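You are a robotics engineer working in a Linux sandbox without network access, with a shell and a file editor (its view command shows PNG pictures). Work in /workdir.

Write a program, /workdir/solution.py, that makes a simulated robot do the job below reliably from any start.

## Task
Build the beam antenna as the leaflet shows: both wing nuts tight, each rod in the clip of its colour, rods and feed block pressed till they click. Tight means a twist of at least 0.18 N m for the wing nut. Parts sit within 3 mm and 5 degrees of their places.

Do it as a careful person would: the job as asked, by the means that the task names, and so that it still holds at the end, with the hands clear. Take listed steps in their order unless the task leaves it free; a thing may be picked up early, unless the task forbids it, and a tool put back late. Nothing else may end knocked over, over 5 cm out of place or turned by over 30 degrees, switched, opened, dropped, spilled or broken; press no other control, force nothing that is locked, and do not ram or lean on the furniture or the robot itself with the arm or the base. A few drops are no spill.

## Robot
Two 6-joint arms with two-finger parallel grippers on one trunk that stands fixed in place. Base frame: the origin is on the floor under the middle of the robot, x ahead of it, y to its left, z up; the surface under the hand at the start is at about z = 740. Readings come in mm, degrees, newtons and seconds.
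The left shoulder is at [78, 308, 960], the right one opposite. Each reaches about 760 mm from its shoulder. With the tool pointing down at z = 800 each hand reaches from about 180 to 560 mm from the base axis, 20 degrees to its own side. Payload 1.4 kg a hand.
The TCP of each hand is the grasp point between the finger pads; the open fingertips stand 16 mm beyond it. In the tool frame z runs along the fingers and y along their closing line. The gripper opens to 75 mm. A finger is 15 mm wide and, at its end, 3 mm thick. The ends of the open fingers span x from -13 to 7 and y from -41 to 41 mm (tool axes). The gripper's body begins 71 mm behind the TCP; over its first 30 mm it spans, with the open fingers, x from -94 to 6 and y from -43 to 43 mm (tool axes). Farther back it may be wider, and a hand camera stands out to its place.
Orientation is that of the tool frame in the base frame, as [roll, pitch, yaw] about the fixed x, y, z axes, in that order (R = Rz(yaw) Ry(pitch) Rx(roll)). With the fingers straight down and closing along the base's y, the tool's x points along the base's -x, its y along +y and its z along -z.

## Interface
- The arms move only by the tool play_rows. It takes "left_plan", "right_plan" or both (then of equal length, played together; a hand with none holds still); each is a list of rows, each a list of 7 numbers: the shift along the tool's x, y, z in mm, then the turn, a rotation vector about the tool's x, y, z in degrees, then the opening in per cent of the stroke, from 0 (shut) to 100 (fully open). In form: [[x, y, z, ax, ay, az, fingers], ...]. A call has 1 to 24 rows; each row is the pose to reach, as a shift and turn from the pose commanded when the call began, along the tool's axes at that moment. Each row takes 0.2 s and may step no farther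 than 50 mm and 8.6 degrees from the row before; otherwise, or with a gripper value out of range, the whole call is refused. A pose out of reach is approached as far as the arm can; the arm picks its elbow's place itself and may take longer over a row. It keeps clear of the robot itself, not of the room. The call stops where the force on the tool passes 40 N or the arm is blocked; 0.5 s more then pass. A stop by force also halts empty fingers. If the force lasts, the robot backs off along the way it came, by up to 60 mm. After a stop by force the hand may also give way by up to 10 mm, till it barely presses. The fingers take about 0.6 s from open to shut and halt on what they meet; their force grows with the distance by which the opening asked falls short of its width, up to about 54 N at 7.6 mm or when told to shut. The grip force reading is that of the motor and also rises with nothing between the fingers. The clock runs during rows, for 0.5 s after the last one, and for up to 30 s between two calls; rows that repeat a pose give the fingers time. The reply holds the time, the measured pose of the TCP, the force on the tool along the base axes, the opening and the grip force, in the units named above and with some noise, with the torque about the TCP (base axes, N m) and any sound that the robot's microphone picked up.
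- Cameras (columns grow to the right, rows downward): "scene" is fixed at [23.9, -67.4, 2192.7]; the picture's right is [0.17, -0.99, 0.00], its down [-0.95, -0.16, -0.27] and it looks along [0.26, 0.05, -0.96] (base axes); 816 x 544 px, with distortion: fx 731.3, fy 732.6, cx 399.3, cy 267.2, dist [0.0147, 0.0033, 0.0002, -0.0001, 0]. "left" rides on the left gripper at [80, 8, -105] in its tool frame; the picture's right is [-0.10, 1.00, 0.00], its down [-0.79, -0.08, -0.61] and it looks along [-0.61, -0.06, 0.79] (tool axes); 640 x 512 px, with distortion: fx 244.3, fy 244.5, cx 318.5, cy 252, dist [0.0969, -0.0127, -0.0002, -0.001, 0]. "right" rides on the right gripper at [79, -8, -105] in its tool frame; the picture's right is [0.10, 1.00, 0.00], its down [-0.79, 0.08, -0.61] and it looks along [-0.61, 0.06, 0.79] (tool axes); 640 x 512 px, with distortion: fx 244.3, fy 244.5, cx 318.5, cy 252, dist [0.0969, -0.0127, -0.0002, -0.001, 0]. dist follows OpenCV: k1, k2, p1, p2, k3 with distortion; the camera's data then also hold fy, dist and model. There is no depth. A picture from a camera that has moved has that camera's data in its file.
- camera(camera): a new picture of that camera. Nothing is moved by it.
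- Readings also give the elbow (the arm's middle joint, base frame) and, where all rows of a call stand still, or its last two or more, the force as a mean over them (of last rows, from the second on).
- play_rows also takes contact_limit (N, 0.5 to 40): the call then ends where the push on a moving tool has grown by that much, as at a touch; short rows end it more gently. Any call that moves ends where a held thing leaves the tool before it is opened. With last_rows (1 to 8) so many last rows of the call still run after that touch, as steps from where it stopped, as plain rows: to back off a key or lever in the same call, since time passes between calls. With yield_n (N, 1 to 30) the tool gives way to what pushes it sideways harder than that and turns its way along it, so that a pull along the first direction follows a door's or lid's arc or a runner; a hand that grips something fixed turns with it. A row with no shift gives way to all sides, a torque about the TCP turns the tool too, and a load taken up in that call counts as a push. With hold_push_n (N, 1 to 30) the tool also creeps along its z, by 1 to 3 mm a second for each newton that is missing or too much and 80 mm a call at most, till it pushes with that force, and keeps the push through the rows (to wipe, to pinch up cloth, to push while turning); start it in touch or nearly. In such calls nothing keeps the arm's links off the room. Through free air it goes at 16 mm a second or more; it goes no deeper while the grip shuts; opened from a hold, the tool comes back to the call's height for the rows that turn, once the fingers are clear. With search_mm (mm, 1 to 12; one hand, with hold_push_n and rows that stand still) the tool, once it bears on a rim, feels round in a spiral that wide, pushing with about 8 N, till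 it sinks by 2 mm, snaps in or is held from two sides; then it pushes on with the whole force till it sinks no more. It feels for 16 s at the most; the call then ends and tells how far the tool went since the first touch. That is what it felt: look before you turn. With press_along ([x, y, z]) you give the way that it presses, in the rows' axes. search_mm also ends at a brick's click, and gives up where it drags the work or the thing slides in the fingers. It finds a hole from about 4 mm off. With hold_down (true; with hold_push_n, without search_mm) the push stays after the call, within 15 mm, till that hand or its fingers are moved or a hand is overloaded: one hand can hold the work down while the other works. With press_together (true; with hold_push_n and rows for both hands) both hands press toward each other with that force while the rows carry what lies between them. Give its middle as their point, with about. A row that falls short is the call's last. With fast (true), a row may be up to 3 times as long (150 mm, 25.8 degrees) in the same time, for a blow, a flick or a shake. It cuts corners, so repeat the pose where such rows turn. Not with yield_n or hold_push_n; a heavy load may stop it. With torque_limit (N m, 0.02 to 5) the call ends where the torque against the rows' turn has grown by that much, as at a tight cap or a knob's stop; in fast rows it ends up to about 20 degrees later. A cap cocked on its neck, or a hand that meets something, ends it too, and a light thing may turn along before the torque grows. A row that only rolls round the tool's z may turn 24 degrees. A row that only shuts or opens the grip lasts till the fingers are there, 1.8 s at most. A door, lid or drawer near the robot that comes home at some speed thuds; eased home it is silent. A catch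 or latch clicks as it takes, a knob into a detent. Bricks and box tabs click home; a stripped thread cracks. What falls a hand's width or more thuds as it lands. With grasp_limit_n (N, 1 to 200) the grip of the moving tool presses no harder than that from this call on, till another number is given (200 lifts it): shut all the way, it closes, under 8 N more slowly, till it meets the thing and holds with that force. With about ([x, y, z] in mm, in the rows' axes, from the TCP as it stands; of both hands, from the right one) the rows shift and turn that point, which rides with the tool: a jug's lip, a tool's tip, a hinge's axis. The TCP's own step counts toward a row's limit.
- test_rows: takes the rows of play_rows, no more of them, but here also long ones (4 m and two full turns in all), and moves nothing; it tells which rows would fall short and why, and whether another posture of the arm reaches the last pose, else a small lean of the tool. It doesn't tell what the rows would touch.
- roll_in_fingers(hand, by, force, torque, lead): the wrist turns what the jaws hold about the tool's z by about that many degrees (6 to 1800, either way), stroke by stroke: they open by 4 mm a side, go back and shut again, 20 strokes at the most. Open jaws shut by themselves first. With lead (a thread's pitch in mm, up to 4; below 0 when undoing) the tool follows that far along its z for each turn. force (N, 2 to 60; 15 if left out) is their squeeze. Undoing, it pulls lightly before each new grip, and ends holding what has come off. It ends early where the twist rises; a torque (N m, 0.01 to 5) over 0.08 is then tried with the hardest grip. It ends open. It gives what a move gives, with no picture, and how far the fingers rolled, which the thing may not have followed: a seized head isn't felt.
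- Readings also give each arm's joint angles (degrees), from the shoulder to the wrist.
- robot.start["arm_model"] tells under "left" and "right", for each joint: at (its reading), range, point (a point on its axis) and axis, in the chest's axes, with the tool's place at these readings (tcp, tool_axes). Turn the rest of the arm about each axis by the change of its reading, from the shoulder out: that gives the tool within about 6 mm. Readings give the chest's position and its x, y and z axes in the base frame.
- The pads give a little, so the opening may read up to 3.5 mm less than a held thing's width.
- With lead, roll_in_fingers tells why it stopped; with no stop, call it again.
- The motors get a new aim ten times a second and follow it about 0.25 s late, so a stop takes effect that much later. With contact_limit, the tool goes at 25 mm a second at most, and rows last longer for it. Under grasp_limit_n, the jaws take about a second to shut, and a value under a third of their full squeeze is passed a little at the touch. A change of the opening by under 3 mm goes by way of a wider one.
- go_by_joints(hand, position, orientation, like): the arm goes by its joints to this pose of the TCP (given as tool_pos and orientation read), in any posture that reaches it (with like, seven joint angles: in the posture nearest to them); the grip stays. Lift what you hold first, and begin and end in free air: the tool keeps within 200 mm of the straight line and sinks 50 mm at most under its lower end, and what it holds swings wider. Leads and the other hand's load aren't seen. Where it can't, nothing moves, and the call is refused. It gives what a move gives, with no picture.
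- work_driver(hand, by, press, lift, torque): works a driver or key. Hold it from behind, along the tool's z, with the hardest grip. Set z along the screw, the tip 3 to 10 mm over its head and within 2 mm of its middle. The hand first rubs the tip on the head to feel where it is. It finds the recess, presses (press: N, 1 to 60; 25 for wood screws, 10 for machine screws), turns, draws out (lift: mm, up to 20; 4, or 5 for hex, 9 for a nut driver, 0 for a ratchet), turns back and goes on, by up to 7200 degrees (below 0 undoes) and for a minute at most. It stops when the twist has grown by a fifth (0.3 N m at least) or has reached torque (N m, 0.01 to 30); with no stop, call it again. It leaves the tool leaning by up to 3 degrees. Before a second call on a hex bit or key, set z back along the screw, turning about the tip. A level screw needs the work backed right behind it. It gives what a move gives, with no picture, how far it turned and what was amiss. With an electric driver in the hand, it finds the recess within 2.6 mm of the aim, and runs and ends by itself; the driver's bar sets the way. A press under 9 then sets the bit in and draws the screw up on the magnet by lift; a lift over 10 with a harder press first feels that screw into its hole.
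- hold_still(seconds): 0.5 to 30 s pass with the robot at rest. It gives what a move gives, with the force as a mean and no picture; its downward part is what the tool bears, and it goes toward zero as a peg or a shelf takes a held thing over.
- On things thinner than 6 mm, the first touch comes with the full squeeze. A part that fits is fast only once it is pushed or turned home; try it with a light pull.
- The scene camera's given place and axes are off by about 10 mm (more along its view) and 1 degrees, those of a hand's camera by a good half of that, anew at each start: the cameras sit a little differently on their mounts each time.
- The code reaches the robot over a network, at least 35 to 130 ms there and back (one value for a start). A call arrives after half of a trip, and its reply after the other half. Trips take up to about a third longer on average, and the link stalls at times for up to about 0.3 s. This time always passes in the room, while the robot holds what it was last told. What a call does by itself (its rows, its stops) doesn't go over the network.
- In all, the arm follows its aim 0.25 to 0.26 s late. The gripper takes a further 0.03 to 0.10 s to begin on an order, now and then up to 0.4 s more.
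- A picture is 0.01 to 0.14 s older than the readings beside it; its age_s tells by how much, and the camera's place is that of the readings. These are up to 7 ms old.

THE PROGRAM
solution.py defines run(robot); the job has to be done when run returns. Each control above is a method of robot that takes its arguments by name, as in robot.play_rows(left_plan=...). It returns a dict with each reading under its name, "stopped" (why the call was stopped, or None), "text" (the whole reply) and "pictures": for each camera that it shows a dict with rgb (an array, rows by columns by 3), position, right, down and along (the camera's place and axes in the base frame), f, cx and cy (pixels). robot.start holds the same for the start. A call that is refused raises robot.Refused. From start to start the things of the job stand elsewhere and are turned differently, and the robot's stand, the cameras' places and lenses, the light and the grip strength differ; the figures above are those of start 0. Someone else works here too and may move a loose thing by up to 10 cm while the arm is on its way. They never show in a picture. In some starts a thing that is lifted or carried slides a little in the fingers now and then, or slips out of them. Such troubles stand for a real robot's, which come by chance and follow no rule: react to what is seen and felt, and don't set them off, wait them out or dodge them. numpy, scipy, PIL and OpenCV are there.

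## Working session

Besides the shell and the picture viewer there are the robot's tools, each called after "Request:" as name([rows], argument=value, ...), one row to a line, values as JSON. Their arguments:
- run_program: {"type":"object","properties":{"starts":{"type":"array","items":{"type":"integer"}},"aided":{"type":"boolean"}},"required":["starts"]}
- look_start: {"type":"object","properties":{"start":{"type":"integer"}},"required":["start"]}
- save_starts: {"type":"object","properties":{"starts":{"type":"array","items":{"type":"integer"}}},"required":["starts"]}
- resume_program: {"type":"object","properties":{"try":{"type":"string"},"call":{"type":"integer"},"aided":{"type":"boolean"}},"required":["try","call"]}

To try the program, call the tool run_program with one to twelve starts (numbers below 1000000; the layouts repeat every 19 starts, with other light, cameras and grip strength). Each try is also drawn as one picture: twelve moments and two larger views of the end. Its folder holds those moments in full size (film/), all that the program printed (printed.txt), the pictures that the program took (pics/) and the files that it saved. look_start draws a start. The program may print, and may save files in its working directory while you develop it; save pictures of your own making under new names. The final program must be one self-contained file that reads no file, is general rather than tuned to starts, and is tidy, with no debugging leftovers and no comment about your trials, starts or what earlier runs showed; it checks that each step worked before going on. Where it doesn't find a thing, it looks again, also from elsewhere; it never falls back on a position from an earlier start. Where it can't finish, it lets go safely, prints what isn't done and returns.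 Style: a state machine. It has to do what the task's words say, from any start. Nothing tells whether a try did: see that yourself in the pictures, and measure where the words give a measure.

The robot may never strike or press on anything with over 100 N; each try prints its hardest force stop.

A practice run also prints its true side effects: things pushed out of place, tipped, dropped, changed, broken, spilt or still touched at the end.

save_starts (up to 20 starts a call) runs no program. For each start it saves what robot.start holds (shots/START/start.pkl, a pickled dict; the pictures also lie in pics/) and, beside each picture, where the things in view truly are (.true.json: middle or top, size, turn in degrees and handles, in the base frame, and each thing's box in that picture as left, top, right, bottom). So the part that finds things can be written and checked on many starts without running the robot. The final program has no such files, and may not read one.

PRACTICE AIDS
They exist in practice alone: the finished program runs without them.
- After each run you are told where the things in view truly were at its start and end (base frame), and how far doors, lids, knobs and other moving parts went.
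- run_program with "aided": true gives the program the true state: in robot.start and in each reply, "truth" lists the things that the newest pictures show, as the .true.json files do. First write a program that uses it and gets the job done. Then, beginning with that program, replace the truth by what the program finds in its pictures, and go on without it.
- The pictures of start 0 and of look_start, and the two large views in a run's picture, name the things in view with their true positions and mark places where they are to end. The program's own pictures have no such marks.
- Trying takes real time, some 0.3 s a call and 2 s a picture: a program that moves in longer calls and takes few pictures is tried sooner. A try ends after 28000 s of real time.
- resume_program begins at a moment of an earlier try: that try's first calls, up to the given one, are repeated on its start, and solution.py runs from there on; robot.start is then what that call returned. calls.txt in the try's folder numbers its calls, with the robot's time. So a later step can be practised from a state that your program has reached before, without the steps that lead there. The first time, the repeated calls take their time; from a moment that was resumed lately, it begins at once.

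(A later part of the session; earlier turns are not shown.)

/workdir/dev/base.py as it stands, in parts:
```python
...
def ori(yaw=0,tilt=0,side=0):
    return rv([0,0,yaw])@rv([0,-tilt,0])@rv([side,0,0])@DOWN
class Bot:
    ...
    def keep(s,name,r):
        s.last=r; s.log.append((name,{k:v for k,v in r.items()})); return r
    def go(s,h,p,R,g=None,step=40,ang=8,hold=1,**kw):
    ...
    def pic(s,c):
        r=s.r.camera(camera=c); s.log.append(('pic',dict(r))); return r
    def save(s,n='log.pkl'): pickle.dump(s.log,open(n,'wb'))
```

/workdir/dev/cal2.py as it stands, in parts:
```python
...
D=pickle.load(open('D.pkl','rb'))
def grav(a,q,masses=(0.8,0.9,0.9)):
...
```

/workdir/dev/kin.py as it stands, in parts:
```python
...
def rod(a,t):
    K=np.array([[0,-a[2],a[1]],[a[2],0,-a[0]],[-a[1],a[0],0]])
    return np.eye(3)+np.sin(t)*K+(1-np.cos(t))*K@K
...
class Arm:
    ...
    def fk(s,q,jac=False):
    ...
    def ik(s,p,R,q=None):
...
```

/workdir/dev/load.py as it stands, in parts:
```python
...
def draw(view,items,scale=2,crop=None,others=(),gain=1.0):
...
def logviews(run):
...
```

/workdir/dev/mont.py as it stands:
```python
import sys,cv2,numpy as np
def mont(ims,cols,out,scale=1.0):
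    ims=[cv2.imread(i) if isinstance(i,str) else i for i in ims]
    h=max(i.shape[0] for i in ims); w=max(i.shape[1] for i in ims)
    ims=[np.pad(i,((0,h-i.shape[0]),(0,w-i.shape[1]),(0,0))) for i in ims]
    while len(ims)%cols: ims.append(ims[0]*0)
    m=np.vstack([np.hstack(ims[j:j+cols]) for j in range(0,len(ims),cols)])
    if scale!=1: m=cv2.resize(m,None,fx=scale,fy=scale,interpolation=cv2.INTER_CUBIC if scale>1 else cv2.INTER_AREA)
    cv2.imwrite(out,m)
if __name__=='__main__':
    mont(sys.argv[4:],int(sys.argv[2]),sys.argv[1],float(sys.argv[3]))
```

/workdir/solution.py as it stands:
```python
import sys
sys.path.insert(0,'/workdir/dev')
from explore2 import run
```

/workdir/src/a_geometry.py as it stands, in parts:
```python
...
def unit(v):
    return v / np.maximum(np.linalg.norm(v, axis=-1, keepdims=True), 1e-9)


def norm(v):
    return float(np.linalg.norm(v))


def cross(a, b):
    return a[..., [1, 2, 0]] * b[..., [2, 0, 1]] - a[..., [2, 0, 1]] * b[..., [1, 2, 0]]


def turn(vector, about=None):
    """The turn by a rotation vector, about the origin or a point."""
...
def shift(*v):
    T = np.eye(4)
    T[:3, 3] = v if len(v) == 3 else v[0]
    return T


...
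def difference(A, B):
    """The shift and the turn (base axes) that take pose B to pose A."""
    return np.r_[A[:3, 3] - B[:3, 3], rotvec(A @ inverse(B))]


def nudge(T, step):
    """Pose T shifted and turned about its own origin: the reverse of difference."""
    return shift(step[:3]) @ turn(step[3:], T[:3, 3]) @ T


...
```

```bash
cd /workdir/dev; cat > cal3.py <<'E'
from cal2 import *
def gn(L,model,n,sig):
    x=np.zeros(n)
    for it in range(5):
        H=np.diag(1/sig**2); b=-x/sig**2
        for d in L:
            T=model(x,d); e=d['W']@difference(d['T'],T)
            if it<2: d['J']=d['W']@np.array([difference(model(x+1e-3*k,d),T) for k in np.eye(n)]).T/1e-3
            w=1/(1+e@e/30) if it>1 else 1
            H+=w*d['J'].T@d['J']; b+=w*d['J'].T@e; d['r']=e@e
        x=x+np.linalg.solve(H,b)
    return x
if __name__=='__main__':
  for key,L in D.items():
    if key[1]=='right': continue
    L=L[:30]
    for d in L: d['g']=grav(d['a'],d['q']); d['e']=np.clip((d['qc']-d['q'])/.3,-1,1); d['W']=np.linalg.cholesky(np.linalg.inv(np.linalg.inv(d['H'])*2+np.diag([.1,.1,.1,.03,.03,.03])**2)).T
    for name,use in(('off',[0,1]),('+base',[0,1,2]),('+grav',[0,1,3]),('+lash',[0,1,3,4]),('+gsign',[0,1,3,5]),('+gain',[0,1,3,6]),('+g+base',[0,1,2,3]),('all',[0,1,2,3,4,5,6])):
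        def model(x,d):
            th=np.zeros((7,6)); th[use]=x.reshape(-1,6)
            t,R=d['a'].fk(d['q']+th[0]+th[3]*d['g']+th[4]*d['e']+th[5]*np.tanh(d['g']/.1)+th[6]*(d['q']-[0,40,90,40,90,0])/100); T=shift(t);T[:3,:3]=R
            o=np.array([60,300,919.])
            return shift(th[2][:3])@turn(th[2][3:],o)@T@nudge(d['M'],th[1])
        x=gn(L,model,6*len(use),np.ones(6*len(use))*4)
        E=np.array([difference(model(x,d)@shift(0,0,130),d['T']@shift(0,0,130)) for d in L])
        print(key,name,np.median([d['r'] for d in L]).round(1),'rms',np.sqrt((E**2).mean(0)))
        if name in('all','+g+base'): print(x.reshape(-1,6))
E
time python3 cal3.py
```

```text
(5, 'left') off 134.3 rms [1.95 0.93 1.51 0.2  0.53 0.16]
(5, 'left') +base 43.5 rms [0.48 0.93 0.38 0.19 0.18 0.16]
(5, 'left') +grav 54.8 rms [1.07 1.01 0.73 0.14 0.37 0.18]
(5, 'left') +lash 40.9 rms [1.   0.99 0.71 0.13 0.37 0.13]
(5, 'left') +gsign 60.3 rms [1.13 1.   0.75 0.13 0.38 0.18]
(5, 'left') +gain 55.6 rms [0.97 0.95 0.69 0.13 0.37 0.18]
(5, 'left') +g+base 25.2 rms [0.46 0.79 0.29 0.09 0.16 0.15]
[[-0.21 -2.22  2.17 -2.18 -1.51  1.32]
 [-3.12 -1.23  7.93 -0.29 -0.15  0.81]
 [-4.84  1.1  -3.54  0.36 -0.72  0.23]
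 [ 0.    0.17 -0.19  0.87  2.16  0.07]]
(5, 'left') all 4.9 rms [0.26 0.28 0.22 0.05 0.1  0.04]
[[-0.2  -0.64  0.54 -2.5  -1.56  1.07]
 [-2.91 -1.63  7.03 -0.27 -0.11  0.57]
 [-8.66  2.37 -0.65  0.38 -0.74  0.22]
 [ 0.    0.18 -0.14  0.47  3.26 -0.14]
 [-0.18 -0.01  0.   -0.03 -0.05 -0.01]
 [ 0.   -0.64  0.54  0.11  0.05 -1.44]
 [-0.13 -1.14  0.02  0.24  1.56  0.  ]]
(2, 'left') off 360.1 rms [3.07 2.35 2.83 0.51 0.91 0.19]
(2, 'left') +base 62.0 rms [1.42 1.36 1.83 0.26 0.37 0.13]
(2, 'left') +grav 124.9 rms [2.61 1.97 1.81 0.3  0.54 0.25]
(2, 'left') +lash 105.5 rms [2.56 1.99 1.82 0.29 0.53 0.24]
(2, 'left') +gsign 123.3 rms [2.59 1.98 1.81 0.3  0.53 0.25]
(2, 'left') +gain 102.0 rms [2.22 1.63 1.9  0.29 0.45 0.24]
(2, 'left') +g+base 49.5 rms [1.38 1.21 1.81 0.21 0.33 0.13]
[[  0.05  -1.44   0.55  -1.98  -1.08   0.28]
 [  1.65   0.9   -4.99   0.38  -0.35   0.21]
 [-11.3    3.31  -3.69   0.14  -0.03  -0.02]
 [  0.     0.12  -0.29   1.16   0.85  -0.35]]
(2, 'left') all 29.7 rms [1.26 1.09 1.78 0.22 0.32 0.11]
[[  0.19   1.09  -0.97  -2.84  -1.1    0.36]
 [  1.49   0.72  -5.77   0.36  -0.41   0.3 ]
 [-13.75   5.02   2.59   0.09  -0.14  -0.18]
 [  0.    -0.15   0.2    0.87  -2.35  -0.19]
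 [ -0.06  -0.01   0.     0.02  -0.09  -0.07]
 [  0.     1.09  -0.97   0.12   0.59  -1.95]
 [ -0.92   1.78   0.54   0.67   0.17   0.02]]
(15, 'left') off 226.7 rms [1.52 2.64 1.78 0.24 0.26 0.16]
(15, 'left') +base 61.0 rms [0.52 1.12 0.42 0.19 0.15 0.16]
(15, 'left') +grav 138.2 rms [1.1  2.48 0.72 0.27 0.27 0.16]
(15, 'left') +lash 77.5 rms [0.92 1.75 0.53 0.21 0.24 0.14]
(15, 'left') +gsign 123.0 rms [1.05 2.49 0.72 0.29 0.26 0.16]
(15, 'left') +gain 107.1 rms [0.81 1.28 0.75 0.26 0.21 0.22]
(15, 'left') +g+base 46.0 rms [0.6  1.02 0.37 0.1  0.15 0.16]
[[-0.15 -1.43  1.04  3.2  -1.31  1.14]
 [-2.58  1.   -2.14  0.65 -0.51  0.91]
 [16.67  0.79 -6.45  0.15 -0.98  0.18]
 [ 0.    0.12  0.04  0.66  1.97 -0.22]]
(15, 'left') all 5.5 rms [0.29 0.45 0.22 0.04 0.08 0.06]
[[-0.12  0.23 -0.35  3.59 -1.21  1.18]
 [-1.95  1.2  -3.07  0.65 -0.5   0.91]
 [13.54  1.84 -5.81  0.11 -0.99  0.13]
 [ 0.    0.02  0.12  0.11  0.53 -0.03]
 [-0.19 -0.05 -0.01 -0.03 -0.08 -0.05]
 [ 0.    0.23 -0.35  0.17  0.18 -0.31]
 [-0.16  0.32  0.02 -0.42  0.18  0.01]]
real	0m6.149s
user	0m6.104s
sys	0m0.028s
```

```bash
cd /workdir/dev; cat > cal4.py <<'E'
from cal3 import *
from kin import rod
def chain(a,q):
    t,R,J=a.fk(q,True); Rr=np.eye(3);pp=np.zeros(3);P=[]
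    for i in range(6):
        P.append(Rr@a.pt[i]+pp); r=rod(a.ax[i],np.radians(q[i]-a.at[i])); pp=pp+Rr@(a.pt[i]-r@a.pt[i]);Rr=Rr@r
    return np.array(P),J[3:].T,t,R
def cols(d):
    P,A,t,R=chain(d['a'],d['q']); c=d['T'][:3,3]; Rc=d['T'][:3,:3]
    rot=lambda a,p:np.r_[np.radians(np.cross(a,c-p)),a]; tr=lambda a:np.r_[a,0,0,0]
    Jq=np.array([rot(a,p) for a,p in zip(A,P)])
    o=np.array([60,np.sign(P[0][1])*300,919.]); q=np.radians(d['q'])
    return dict(off=(Jq,2),mt=([tr(a) for a in R.T],5),mr=([rot(a,c) for a in R.T],1),bt=([tr(a) for a in np.eye(3)],10),br=([rot(a,o) for a in np.eye(3)],1),
      grav=(Jq*d['g'][:,None],.7),lash=(Jq*d['e'][:,None],.2),gain=(Jq*((d['q']-[0,40,90,40,90,0])/100)[:,None],1),
      link=([tr(unit(P[2]-P[1])),tr(unit(P[3]-P[2])),tr(unit(cross(A[3],A[4]))),tr(unit(P[1]-P[0])*[1,1,0])],3),
      gs=(Jq[3:]*np.tanh(d['g']/.05)[3:,None],.5),cyc=(np.r_[Jq*np.sin(q)[:,None],Jq*np.cos(q)[:,None]],1),cyc2=(np.r_[Jq*np.sin(2*q)[:,None],Jq*np.cos(2*q)[:,None]],.3),
      axes=([rot(cross(A[i],A[(i+1)] if i not in(1,2) else P[i+1]-P[i]),P[i+1])/norm(cross(A[i],A[(i+1)] if i not in(1,2) else P[i+1]-P[i])) for i in range(5)]+[tr(A[1])],.5))
for key,L in D.items():
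    if key[1]=='right': continue
    L=L[:28]
    for d in L:
        d['g']=grav(d['a'],d['q']); d['e']=np.clip((d['qc']-d['q'])/.2,-1,1); d['W']=np.linalg.cholesky(np.linalg.inv(np.linalg.inv(d['H'])*2+np.diag([.1,.1,.1,.03,.03,.03])**2)).T
    def model(x,d):
        th=x.reshape(-1,6); t,R=d['a'].fk(d['q']+th[0]); T=shift(t);T[:3,:3]=R
        return shift(th[2][:3])@turn(th[2][3:],np.array([60,300,919.]))@T@nudge(d['M'],th[1])
    x0=gn(L,model,18,np.ones(18)*4)
    for d in L: d['y']=difference(d['T'],model(x0,d)); d['c']=cols(d)
    base=['off','mt','mr','bt','br']
    for use in([],['lash'],['lash','grav'],['lash','gain'],['lash','link'],['lash','cyc'],['lash','grav','gain'],['lash','grav','link'],['lash','grav','gs'],['lash','grav','cyc'],['lash','grav','cyc2'],['lash','grav','axes'],['lash','grav','gain','link','axes','gs']):
        u=base+use; sig=np.concatenate([[L[0]['c'][k][1]]*len(L[0]['c'][k][0]) for k in u])
        Js=[np.vstack([d['c'][k][0] for k in u]).T for d in L]; w=np.ones(len(L))
        for it in range(6):
            Hs=[wi*J.T@d['W'].T@d['W']@J for J,d,wi in zip(Js,L,w)]; bs=[wi*J.T@d['W'].T@d['W']@d['y'] for J,d,wi in zip(Js,L,w)]
            H=sum(Hs)+np.diag(1/sig**2); x=np.linalg.solve(H,sum(bs)); r=np.array([np.sum((d['W']@(d['y']-J@x))**2) for J,d in zip(Js,L)]); w=1/(1+r/20)
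        E=[d['y']-J@np.linalg.solve(H-Hi,sum(bs)-bi) for J,d,Hi,bi in zip(Js,L,Hs,bs)]
        E=np.array([np.r_[e[:3]+np.radians(np.cross(e[3:],d['T'][:3,2]*130)),e[3:]] for e,d in zip(E,L)])
        print(key[0],'+'.join(use).ljust(32),np.median(r).round(1),'loo med',np.median(np.abs(E),0),'max',np.abs(E).max(0)[:3])
        if use==['lash','grav','gain']: print('    ',x[21:].reshape(-1,6).round(2).tolist())
E
time python3 cal4.py
```

```text
5                                  39.6 loo med [0.35 0.72 0.25 0.16 0.12 0.13] max [1.02 2.08 0.96]
5 lash                             6.3 loo med [0.28 0.25 0.17 0.11 0.09 0.03] max [0.8  0.95 0.71]
5 lash+grav                        4.1 loo med [0.14 0.19 0.23 0.06 0.06 0.02] max [0.93 0.72 0.56]
5 lash+gain                        5.2 loo med [0.15 0.19 0.26 0.06 0.06 0.03] max [0.84 0.73 0.66]
5 lash+link                        7.7 loo med [0.26 0.26 0.18 0.09 0.09 0.03] max [0.9  0.7  0.81]
5 lash+cyc                         5.6 loo med [0.19 0.26 0.24 0.06 0.08 0.03] max [0.71 0.63 0.72]
5 lash+grav+gain                   3.4 loo med [0.17 0.21 0.17 0.05 0.05 0.03] max [1.03 0.7  0.58]Traceback (most recent call last):
  File "/workdir/dev/cal4.py", line 38, in <module>
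    if use==['lash','grav','gain']: print('    ',x[21:].reshape(-1,6).round(2).tolist())
                                                 ~~~~~~~~~~~~~~^^^^^^
ValueError: cannot reshape array of size 15 into shape (6)

real	0m0.594s
user	0m0.550s
sys	0m0.032s
```

```bash
cd /workdir/dev; sed -i 's/x\[21:\]/x[18:]/' cal4.py; python3 cal4.py | tail -n +7
```

```text
5 lash+grav+gain                   3.4 loo med [0.17 0.21 0.17 0.05 0.05 0.03] max [1.03 0.7  0.58]
     [[-0.16, -0.02, 0.01, -0.03, -0.06, -0.02], [0.0, 0.04, 0.01, 0.85, 0.86, -0.0], [-0.18, 0.23, 0.22, 0.57, -0.38, -0.02]]
5 lash+grav+link                   3.7 loo med [0.14 0.19 0.19 0.05 0.06 0.02] max [0.98 0.76 0.64]
5 lash+grav+gs                     4.3 loo med [0.14 0.18 0.2  0.04 0.06 0.02] max [0.75 0.72 0.72]
5 lash+grav+cyc                    4.2 loo med [0.15 0.18 0.18 0.04 0.06 0.03] max [0.73 0.58 0.58]
5 lash+grav+cyc2                   3.8 loo med [0.11 0.18 0.18 0.04 0.08 0.03] max [0.66 0.61 0.64]
5 lash+grav+axes                   4.5 loo med [0.15 0.21 0.21 0.05 0.06 0.02] max [0.91 0.68 0.58]
5 lash+grav+gain+link+axes+gs      3.7 loo med [0.12 0.21 0.14 0.03 0.07 0.03] max [0.75 0.71 0.58]
2                                  38.8 loo med [0.47 0.79 0.29 0.13 0.13 0.09] max [ 7.53  5.19 10.35]
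2 lash                             24.5 loo med [0.39 0.7  0.21 0.12 0.11 0.09] max [ 7.92  4.6  10.38]
2 lash+grav                        17.5 loo med [0.49 0.78 0.18 0.07 0.12 0.09] max [7.89 4.63 9.72]
2 lash+gain                        14.7 loo med [0.35 0.6  0.24 0.05 0.1  0.09] max [7.61 4.22 9.55]
2 lash+link                        18.6 loo med [0.3  0.61 0.23 0.12 0.08 0.08] max [7.36 3.98 9.87]
2 lash+cyc                         14.9 loo med [0.34 0.67 0.24 0.06 0.11 0.11] max [7.38 4.21 9.69]
2 lash+grav+gain                   15.7 loo med [0.34 0.6  0.22 0.05 0.12 0.09] max [7.52 4.19 9.63]
     [[-0.08, -0.03, -0.03, -0.02, -0.05, -0.04], [0.0, -0.0, 0.03, 0.74, 0.27, -0.0], [-0.77, 0.67, 0.2, 0.24, -0.64, -0.06]]
2 lash+grav+link                   15.2 loo med [0.33 0.62 0.19 0.06 0.11 0.09] max [7.56 4.15 9.87]
2 lash+grav+gs                     15.7 loo med [0.46 0.81 0.19 0.05 0.1  0.09] max [7.77 4.79 9.68]
2 lash+grav+cyc                    14.3 loo med [0.41 0.63 0.24 0.05 0.11 0.11] max [7.3  4.18 9.63]
2 lash+grav+cyc2                   13.1 loo med [0.47 0.65 0.27 0.05 0.14 0.1 ] max [7.16 4.11 9.53]
2 lash+grav+axes                   16.3 loo med [0.53 0.75 0.2  0.07 0.1  0.07] max [7.65 5.25 9.79]
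2 lash+grav+gain+link+axes+gs      8.2 loo med [0.44 0.66 0.2  0.06 0.08 0.05] max [6.98 4.86 9.72]
15                                  54.2 loo med [0.44 0.85 0.25 0.17 0.11 0.12] max [1.07 2.48 1.09]
15 lash                             8.3 loo med [0.28 0.25 0.19 0.11 0.11 0.06] max [0.98 1.24 0.65]
15 lash+grav                        4.7 loo med [0.22 0.21 0.14 0.05 0.07 0.03] max [1.11 1.14 0.59]
15 lash+gain                        5.2 loo med [0.26 0.21 0.11 0.05 0.09 0.03] max [1.07 1.13 0.55]
15 lash+link                        6.5 loo med [0.25 0.24 0.14 0.1  0.09 0.05] max [0.94 1.07 0.54]
15 lash+cyc                         4.6 loo med [0.28 0.19 0.15 0.05 0.09 0.05] max [1.01 1.11 0.55]
15 lash+grav+gain                   4.4 loo med [0.25 0.21 0.14 0.05 0.09 0.04] max [1.11 1.14 0.64]
     [[-0.17, -0.06, -0.01, -0.02, -0.07, -0.04], [0.0, 0.04, 0.11, 0.11, 0.42, -0.0], [-0.09, 0.29, -0.05, -0.66, -0.68, -0.03]]
15 lash+grav+link                   4.3 loo med [0.22 0.23 0.15 0.04 0.08 0.04] max [1.07 1.11 0.61]
15 lash+grav+gs                     3.6 loo med [0.25 0.19 0.13 0.04 0.06 0.04] max [1.11 0.94 0.56]
15 lash+grav+cyc                    4.4 loo med [0.25 0.19 0.17 0.06 0.09 0.05] max [1.   1.13 0.58]
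15 lash+grav+cyc2                   3.9 loo med [0.25 0.19 0.18 0.05 0.09 0.04] max [0.98 1.09 0.57]
15 lash+grav+axes                   4.3 loo med [0.21 0.22 0.15 0.05 0.07 0.04] max [1.09 1.19 0.62]
15 lash+grav+gain+link+axes+gs      3.1 loo med [0.2  0.27 0.13 0.03 0.09 0.05] max [0.85 0.97 0.65]
```

```bash
cd /workdir
cat > dev/explore3.py <<'E'
from kin import *
def run(robot):
    b=Bot(robot); arms={h:Arm(robot.start,h) for h in('left','right')}
    def absolute(h,p):
        r=b.keep('joints',robot.go_by_joints(hand=h,position=p,orientation=[180,0,180])); b.cmd[h]=(np.array(p,float),ori())
    absolute('right',[280,-320,980]); absolute('left',[280,320,980])
    B=[t['centre'] for t in robot.start['truth'] if t['name']=='antenna boom'][0]
    for h,sg in(('left',1),('right',-1)):
        for yaw,tilt,side,p in((0,10,0,(-20,200,880)),(-40,30,10,(-40,120,870)),(30,20,-15,(-60,260,900)),(-20,0,0,(-70,100,860)),(0,35,15,(0,60,880))):
            b.go(h,[B[0]+p[0],B[1]+sg*p[1],p[2]],ori(yaw*sg,tilt,side),hold=3); b.pic(h)
        for g in(70,40,27,10,0,100): b.go(h,*b.cmd[h],g=g,hold=4); b.pic(h)
        b.go(h,[280,320*sg,980],ori())
    b.go('left',[330,75,900],ori(-80,15),g=0,hold=3)
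    for yaw,tilt,side,dz,g in((0,0,0,0,100),(0,0,0,0,30),(40,0,0,0,100),(90,0,0,0,100),(90,0,0,0,20),(90,35,0,-10,100),(0,0,30,-10,100),(0,40,0,-10,100)):
        p=[345,5,865+dz]; R=ori(yaw,tilt,side)
        p[1]=-10 if g==100 and yaw<60 else 5
        q,e=arms['right'].ik(np.array(p,float),R)
        if e>1: print('skip'); continue
        r=b.go('right',p,R,g=g,hold=4); b.pic('left'); b.pic('right')
        if r['stopped']: print(r['stopped']); break
    b.save()
E
sed -i s/explore2/explore3/ solution.py
```

```text
(no output)
```

Request:
run_program(starts=[11], aided=true)

```text
start 11: the program ran to its end; ended at 76 s after 73 calls; force stops 0; side effects: none; picture: runs/007_start11/film.png
truly, at the start (base frame, mm): mast bracket middle [293.0, -111.0, 758.0], turned 105.0 degrees; black antenna rod middle [400.0, 258.0, 768.0], turned 0.0 degrees; white antenna rod middle [330.0, -418.0, 772.0], turned 0.0 degrees; brown antenna rod middle [268.0, 246.0, 764.0], turned -15.0 degrees; red antenna rod middle [486.0, -448.0, 764.0], turned -16.0 degrees; orange antenna rod middle [330.0, 258.0, 768.0], turned 0.0 degrees; yellow antenna rod middle [604.0, -396.0, 764.0], turned -30.0 degrees; green antenna rod middle [551.0, 298.0, 764.0], turned 88.0 degrees; blue antenna rod middle [397.0, -471.0, 764.0], turned 16.0 degrees; purple feed block middle [552.0, -47.0, 767.0], turned -58.0 degrees; wing nut middle [400.0, -280.0, 762.0], turned -102.0 degrees; wing nut middle [585.0, 12.0, 762.0], turned -45.0 degrees; antenna boom middle [460.0, -80.0, 782.0], turned -90.0 degrees; beam antenna work board middle [435.0, -80.0, 759.0], turned -90.0 degrees
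truly, at the end (base frame, mm): mast bracket middle [293.0, -111.0, 758.0], turned 105.0 degrees; black antenna rod middle [400.0, 258.0, 768.0], turned 0.0 degrees; white antenna rod middle [330.0, -418.0, 772.0], turned 0.0 degrees; brown antenna rod middle [268.0, 246.0, 764.0], turned -15.0 degrees; red antenna rod middle [486.0, -448.0, 764.0], turned -16.0 degrees; orange antenna rod middle [330.0, 258.0, 768.0], turned 0.0 degrees; yellow antenna rod middle [604.0, -396.0, 764.0], turned -30.0 degrees; green antenna rod middle [551.0, 298.0, 764.0], turned 88.0 degrees; blue antenna rod middle [397.0, -471.0, 764.0], turned 16.0 degrees; purple feed block middle [552.0, -47.0, 767.0], turned -58.0 degrees; wing nut middle [400.0, -280.0, 762.0], turned -102.0 degrees; wing nut middle [585.0, 12.0, 762.0], turned -45.0 degrees; antenna boom middle [460.0, -80.0, 782.0], turned -90.0 degrees; beam antenna work board middle [435.0, -80.0, 759.0], turned -90.0 degrees; beam antenna leaflet middle [747.0, -66.0, 873.0], turned -94.0 degrees
```

```bash
cd /workdir/dev; python3 - <<'E'
from load import *
vs=logviews('007_start11'); print(len(vs))
mont([draw(v,[],1.3,(120,20,520,330),gain=1.6) for v in vs[22::2]],3,'../v/a.png')
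for v in vs[22::2]: print([k for k in v.reading if 'reach' in k or 'clear' in k],v.reading['right_tool_pos'])
E
```

```text
38
['right hand out of reach, approached as far as the arm can'] [335.8, -50.6, 882.3]
['right hand out of reach, approached as far as the arm can'] [336.7, -49.3, 881.5]
['right hand out of reach, approached as far as the arm can'] [337.2, -48.8, 881.7]
['right hand out of reach, approached as far as the arm can'] [337.4, -48.6, 881.8]
[] [337.8, -49.0, 881.7]
['right hand out of reach, approached as far as the arm can'] [339.8, -47.7, 877.9]
['right hand out of reach, approached as far as the arm can'] [305.4, -57.5, 880.5]
['right hand out of reach, approached as far as the arm can'] [299.6, -64.7, 894.3]
```

View /workdir/v/a.png

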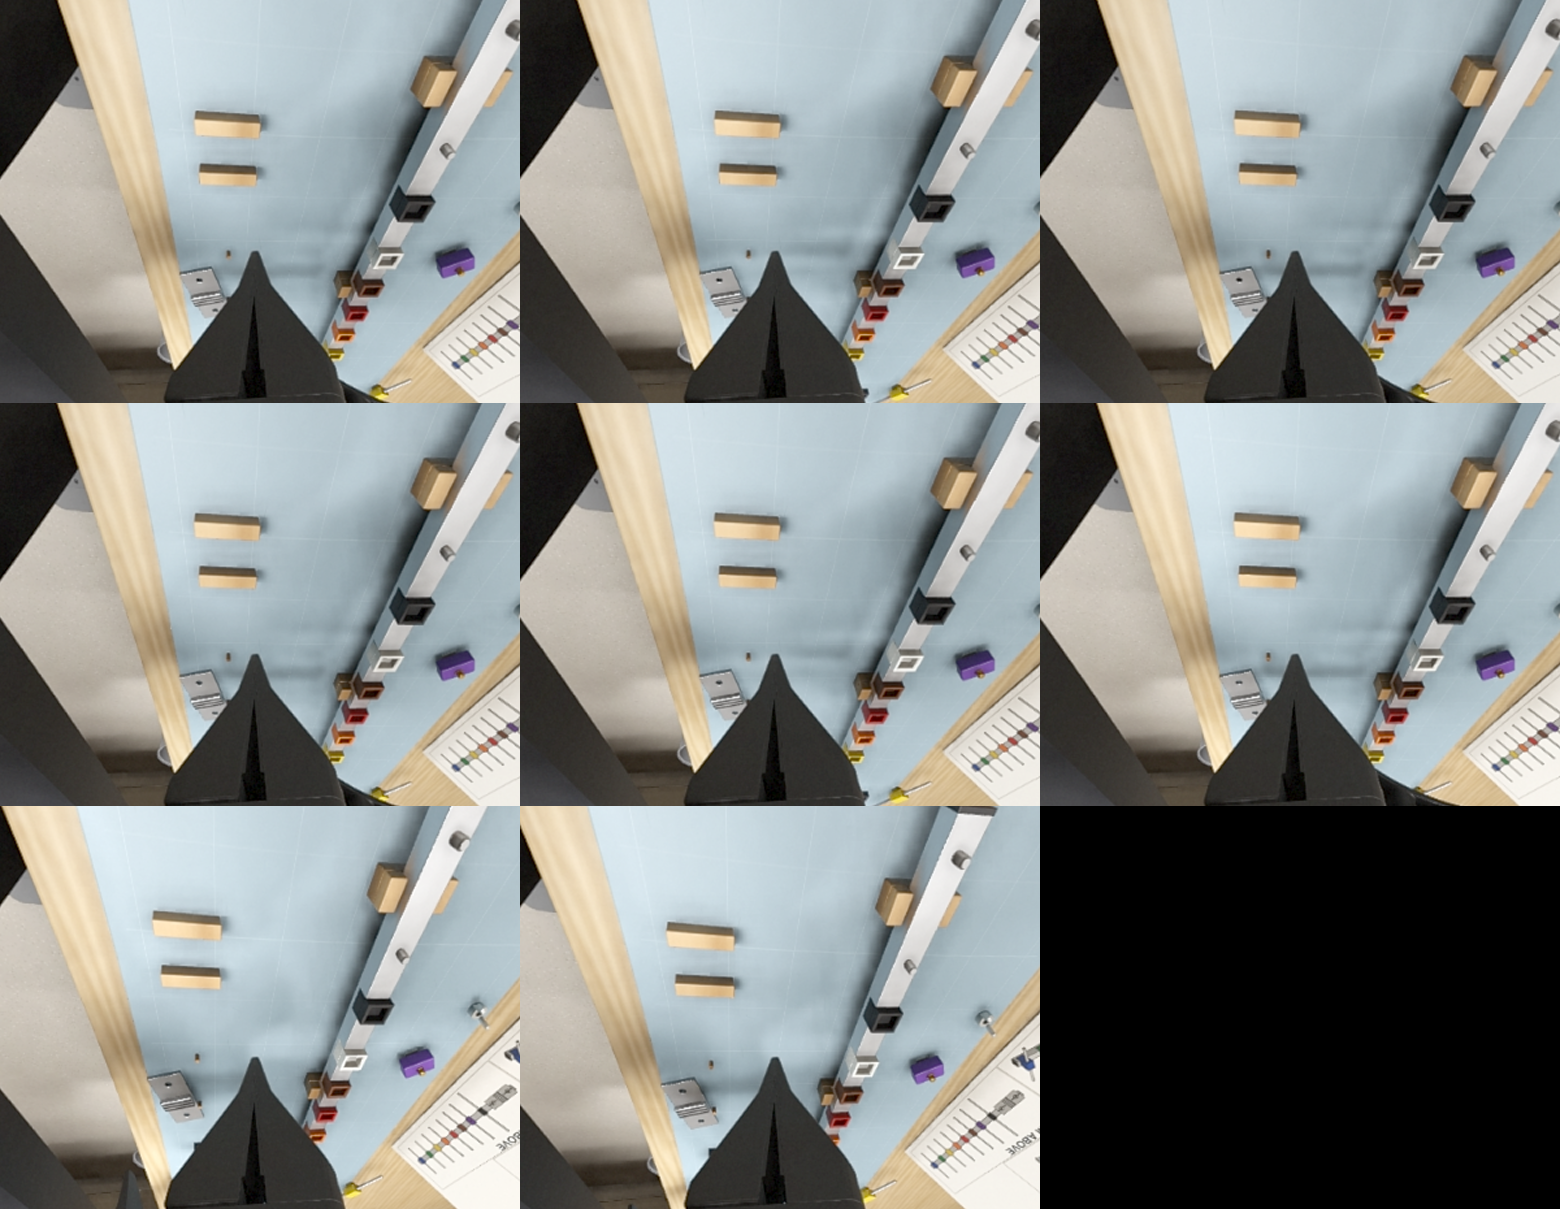

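```bash
cd /workdir/dev
python3 - <<'E'
from load import *
vs=logviews('007_start11')
mont([draw(vs[i],[],3,(190,190,470,370),gain=2.2) for i in (4,7,9,15,18,20)],2,'../v/a.png')
ims=[cv2.imread('../shots/17/pics/000_scene.png')[80:250,190:400],cv2.imread('../shots/14/pics/000_scene.png')[130:300,390:600],cv2.imread('../shots/5/pics/000_scene.png')[110:280,280:490],cv2.imread('../shots/4/pics/000_scene.png')[0:170,440:650]]
mont([(255*(i/255.)**.55).astype(np.uint8) for i in ims],2,'../v/b.png',3.2)
E
```

```text
(no output)
```

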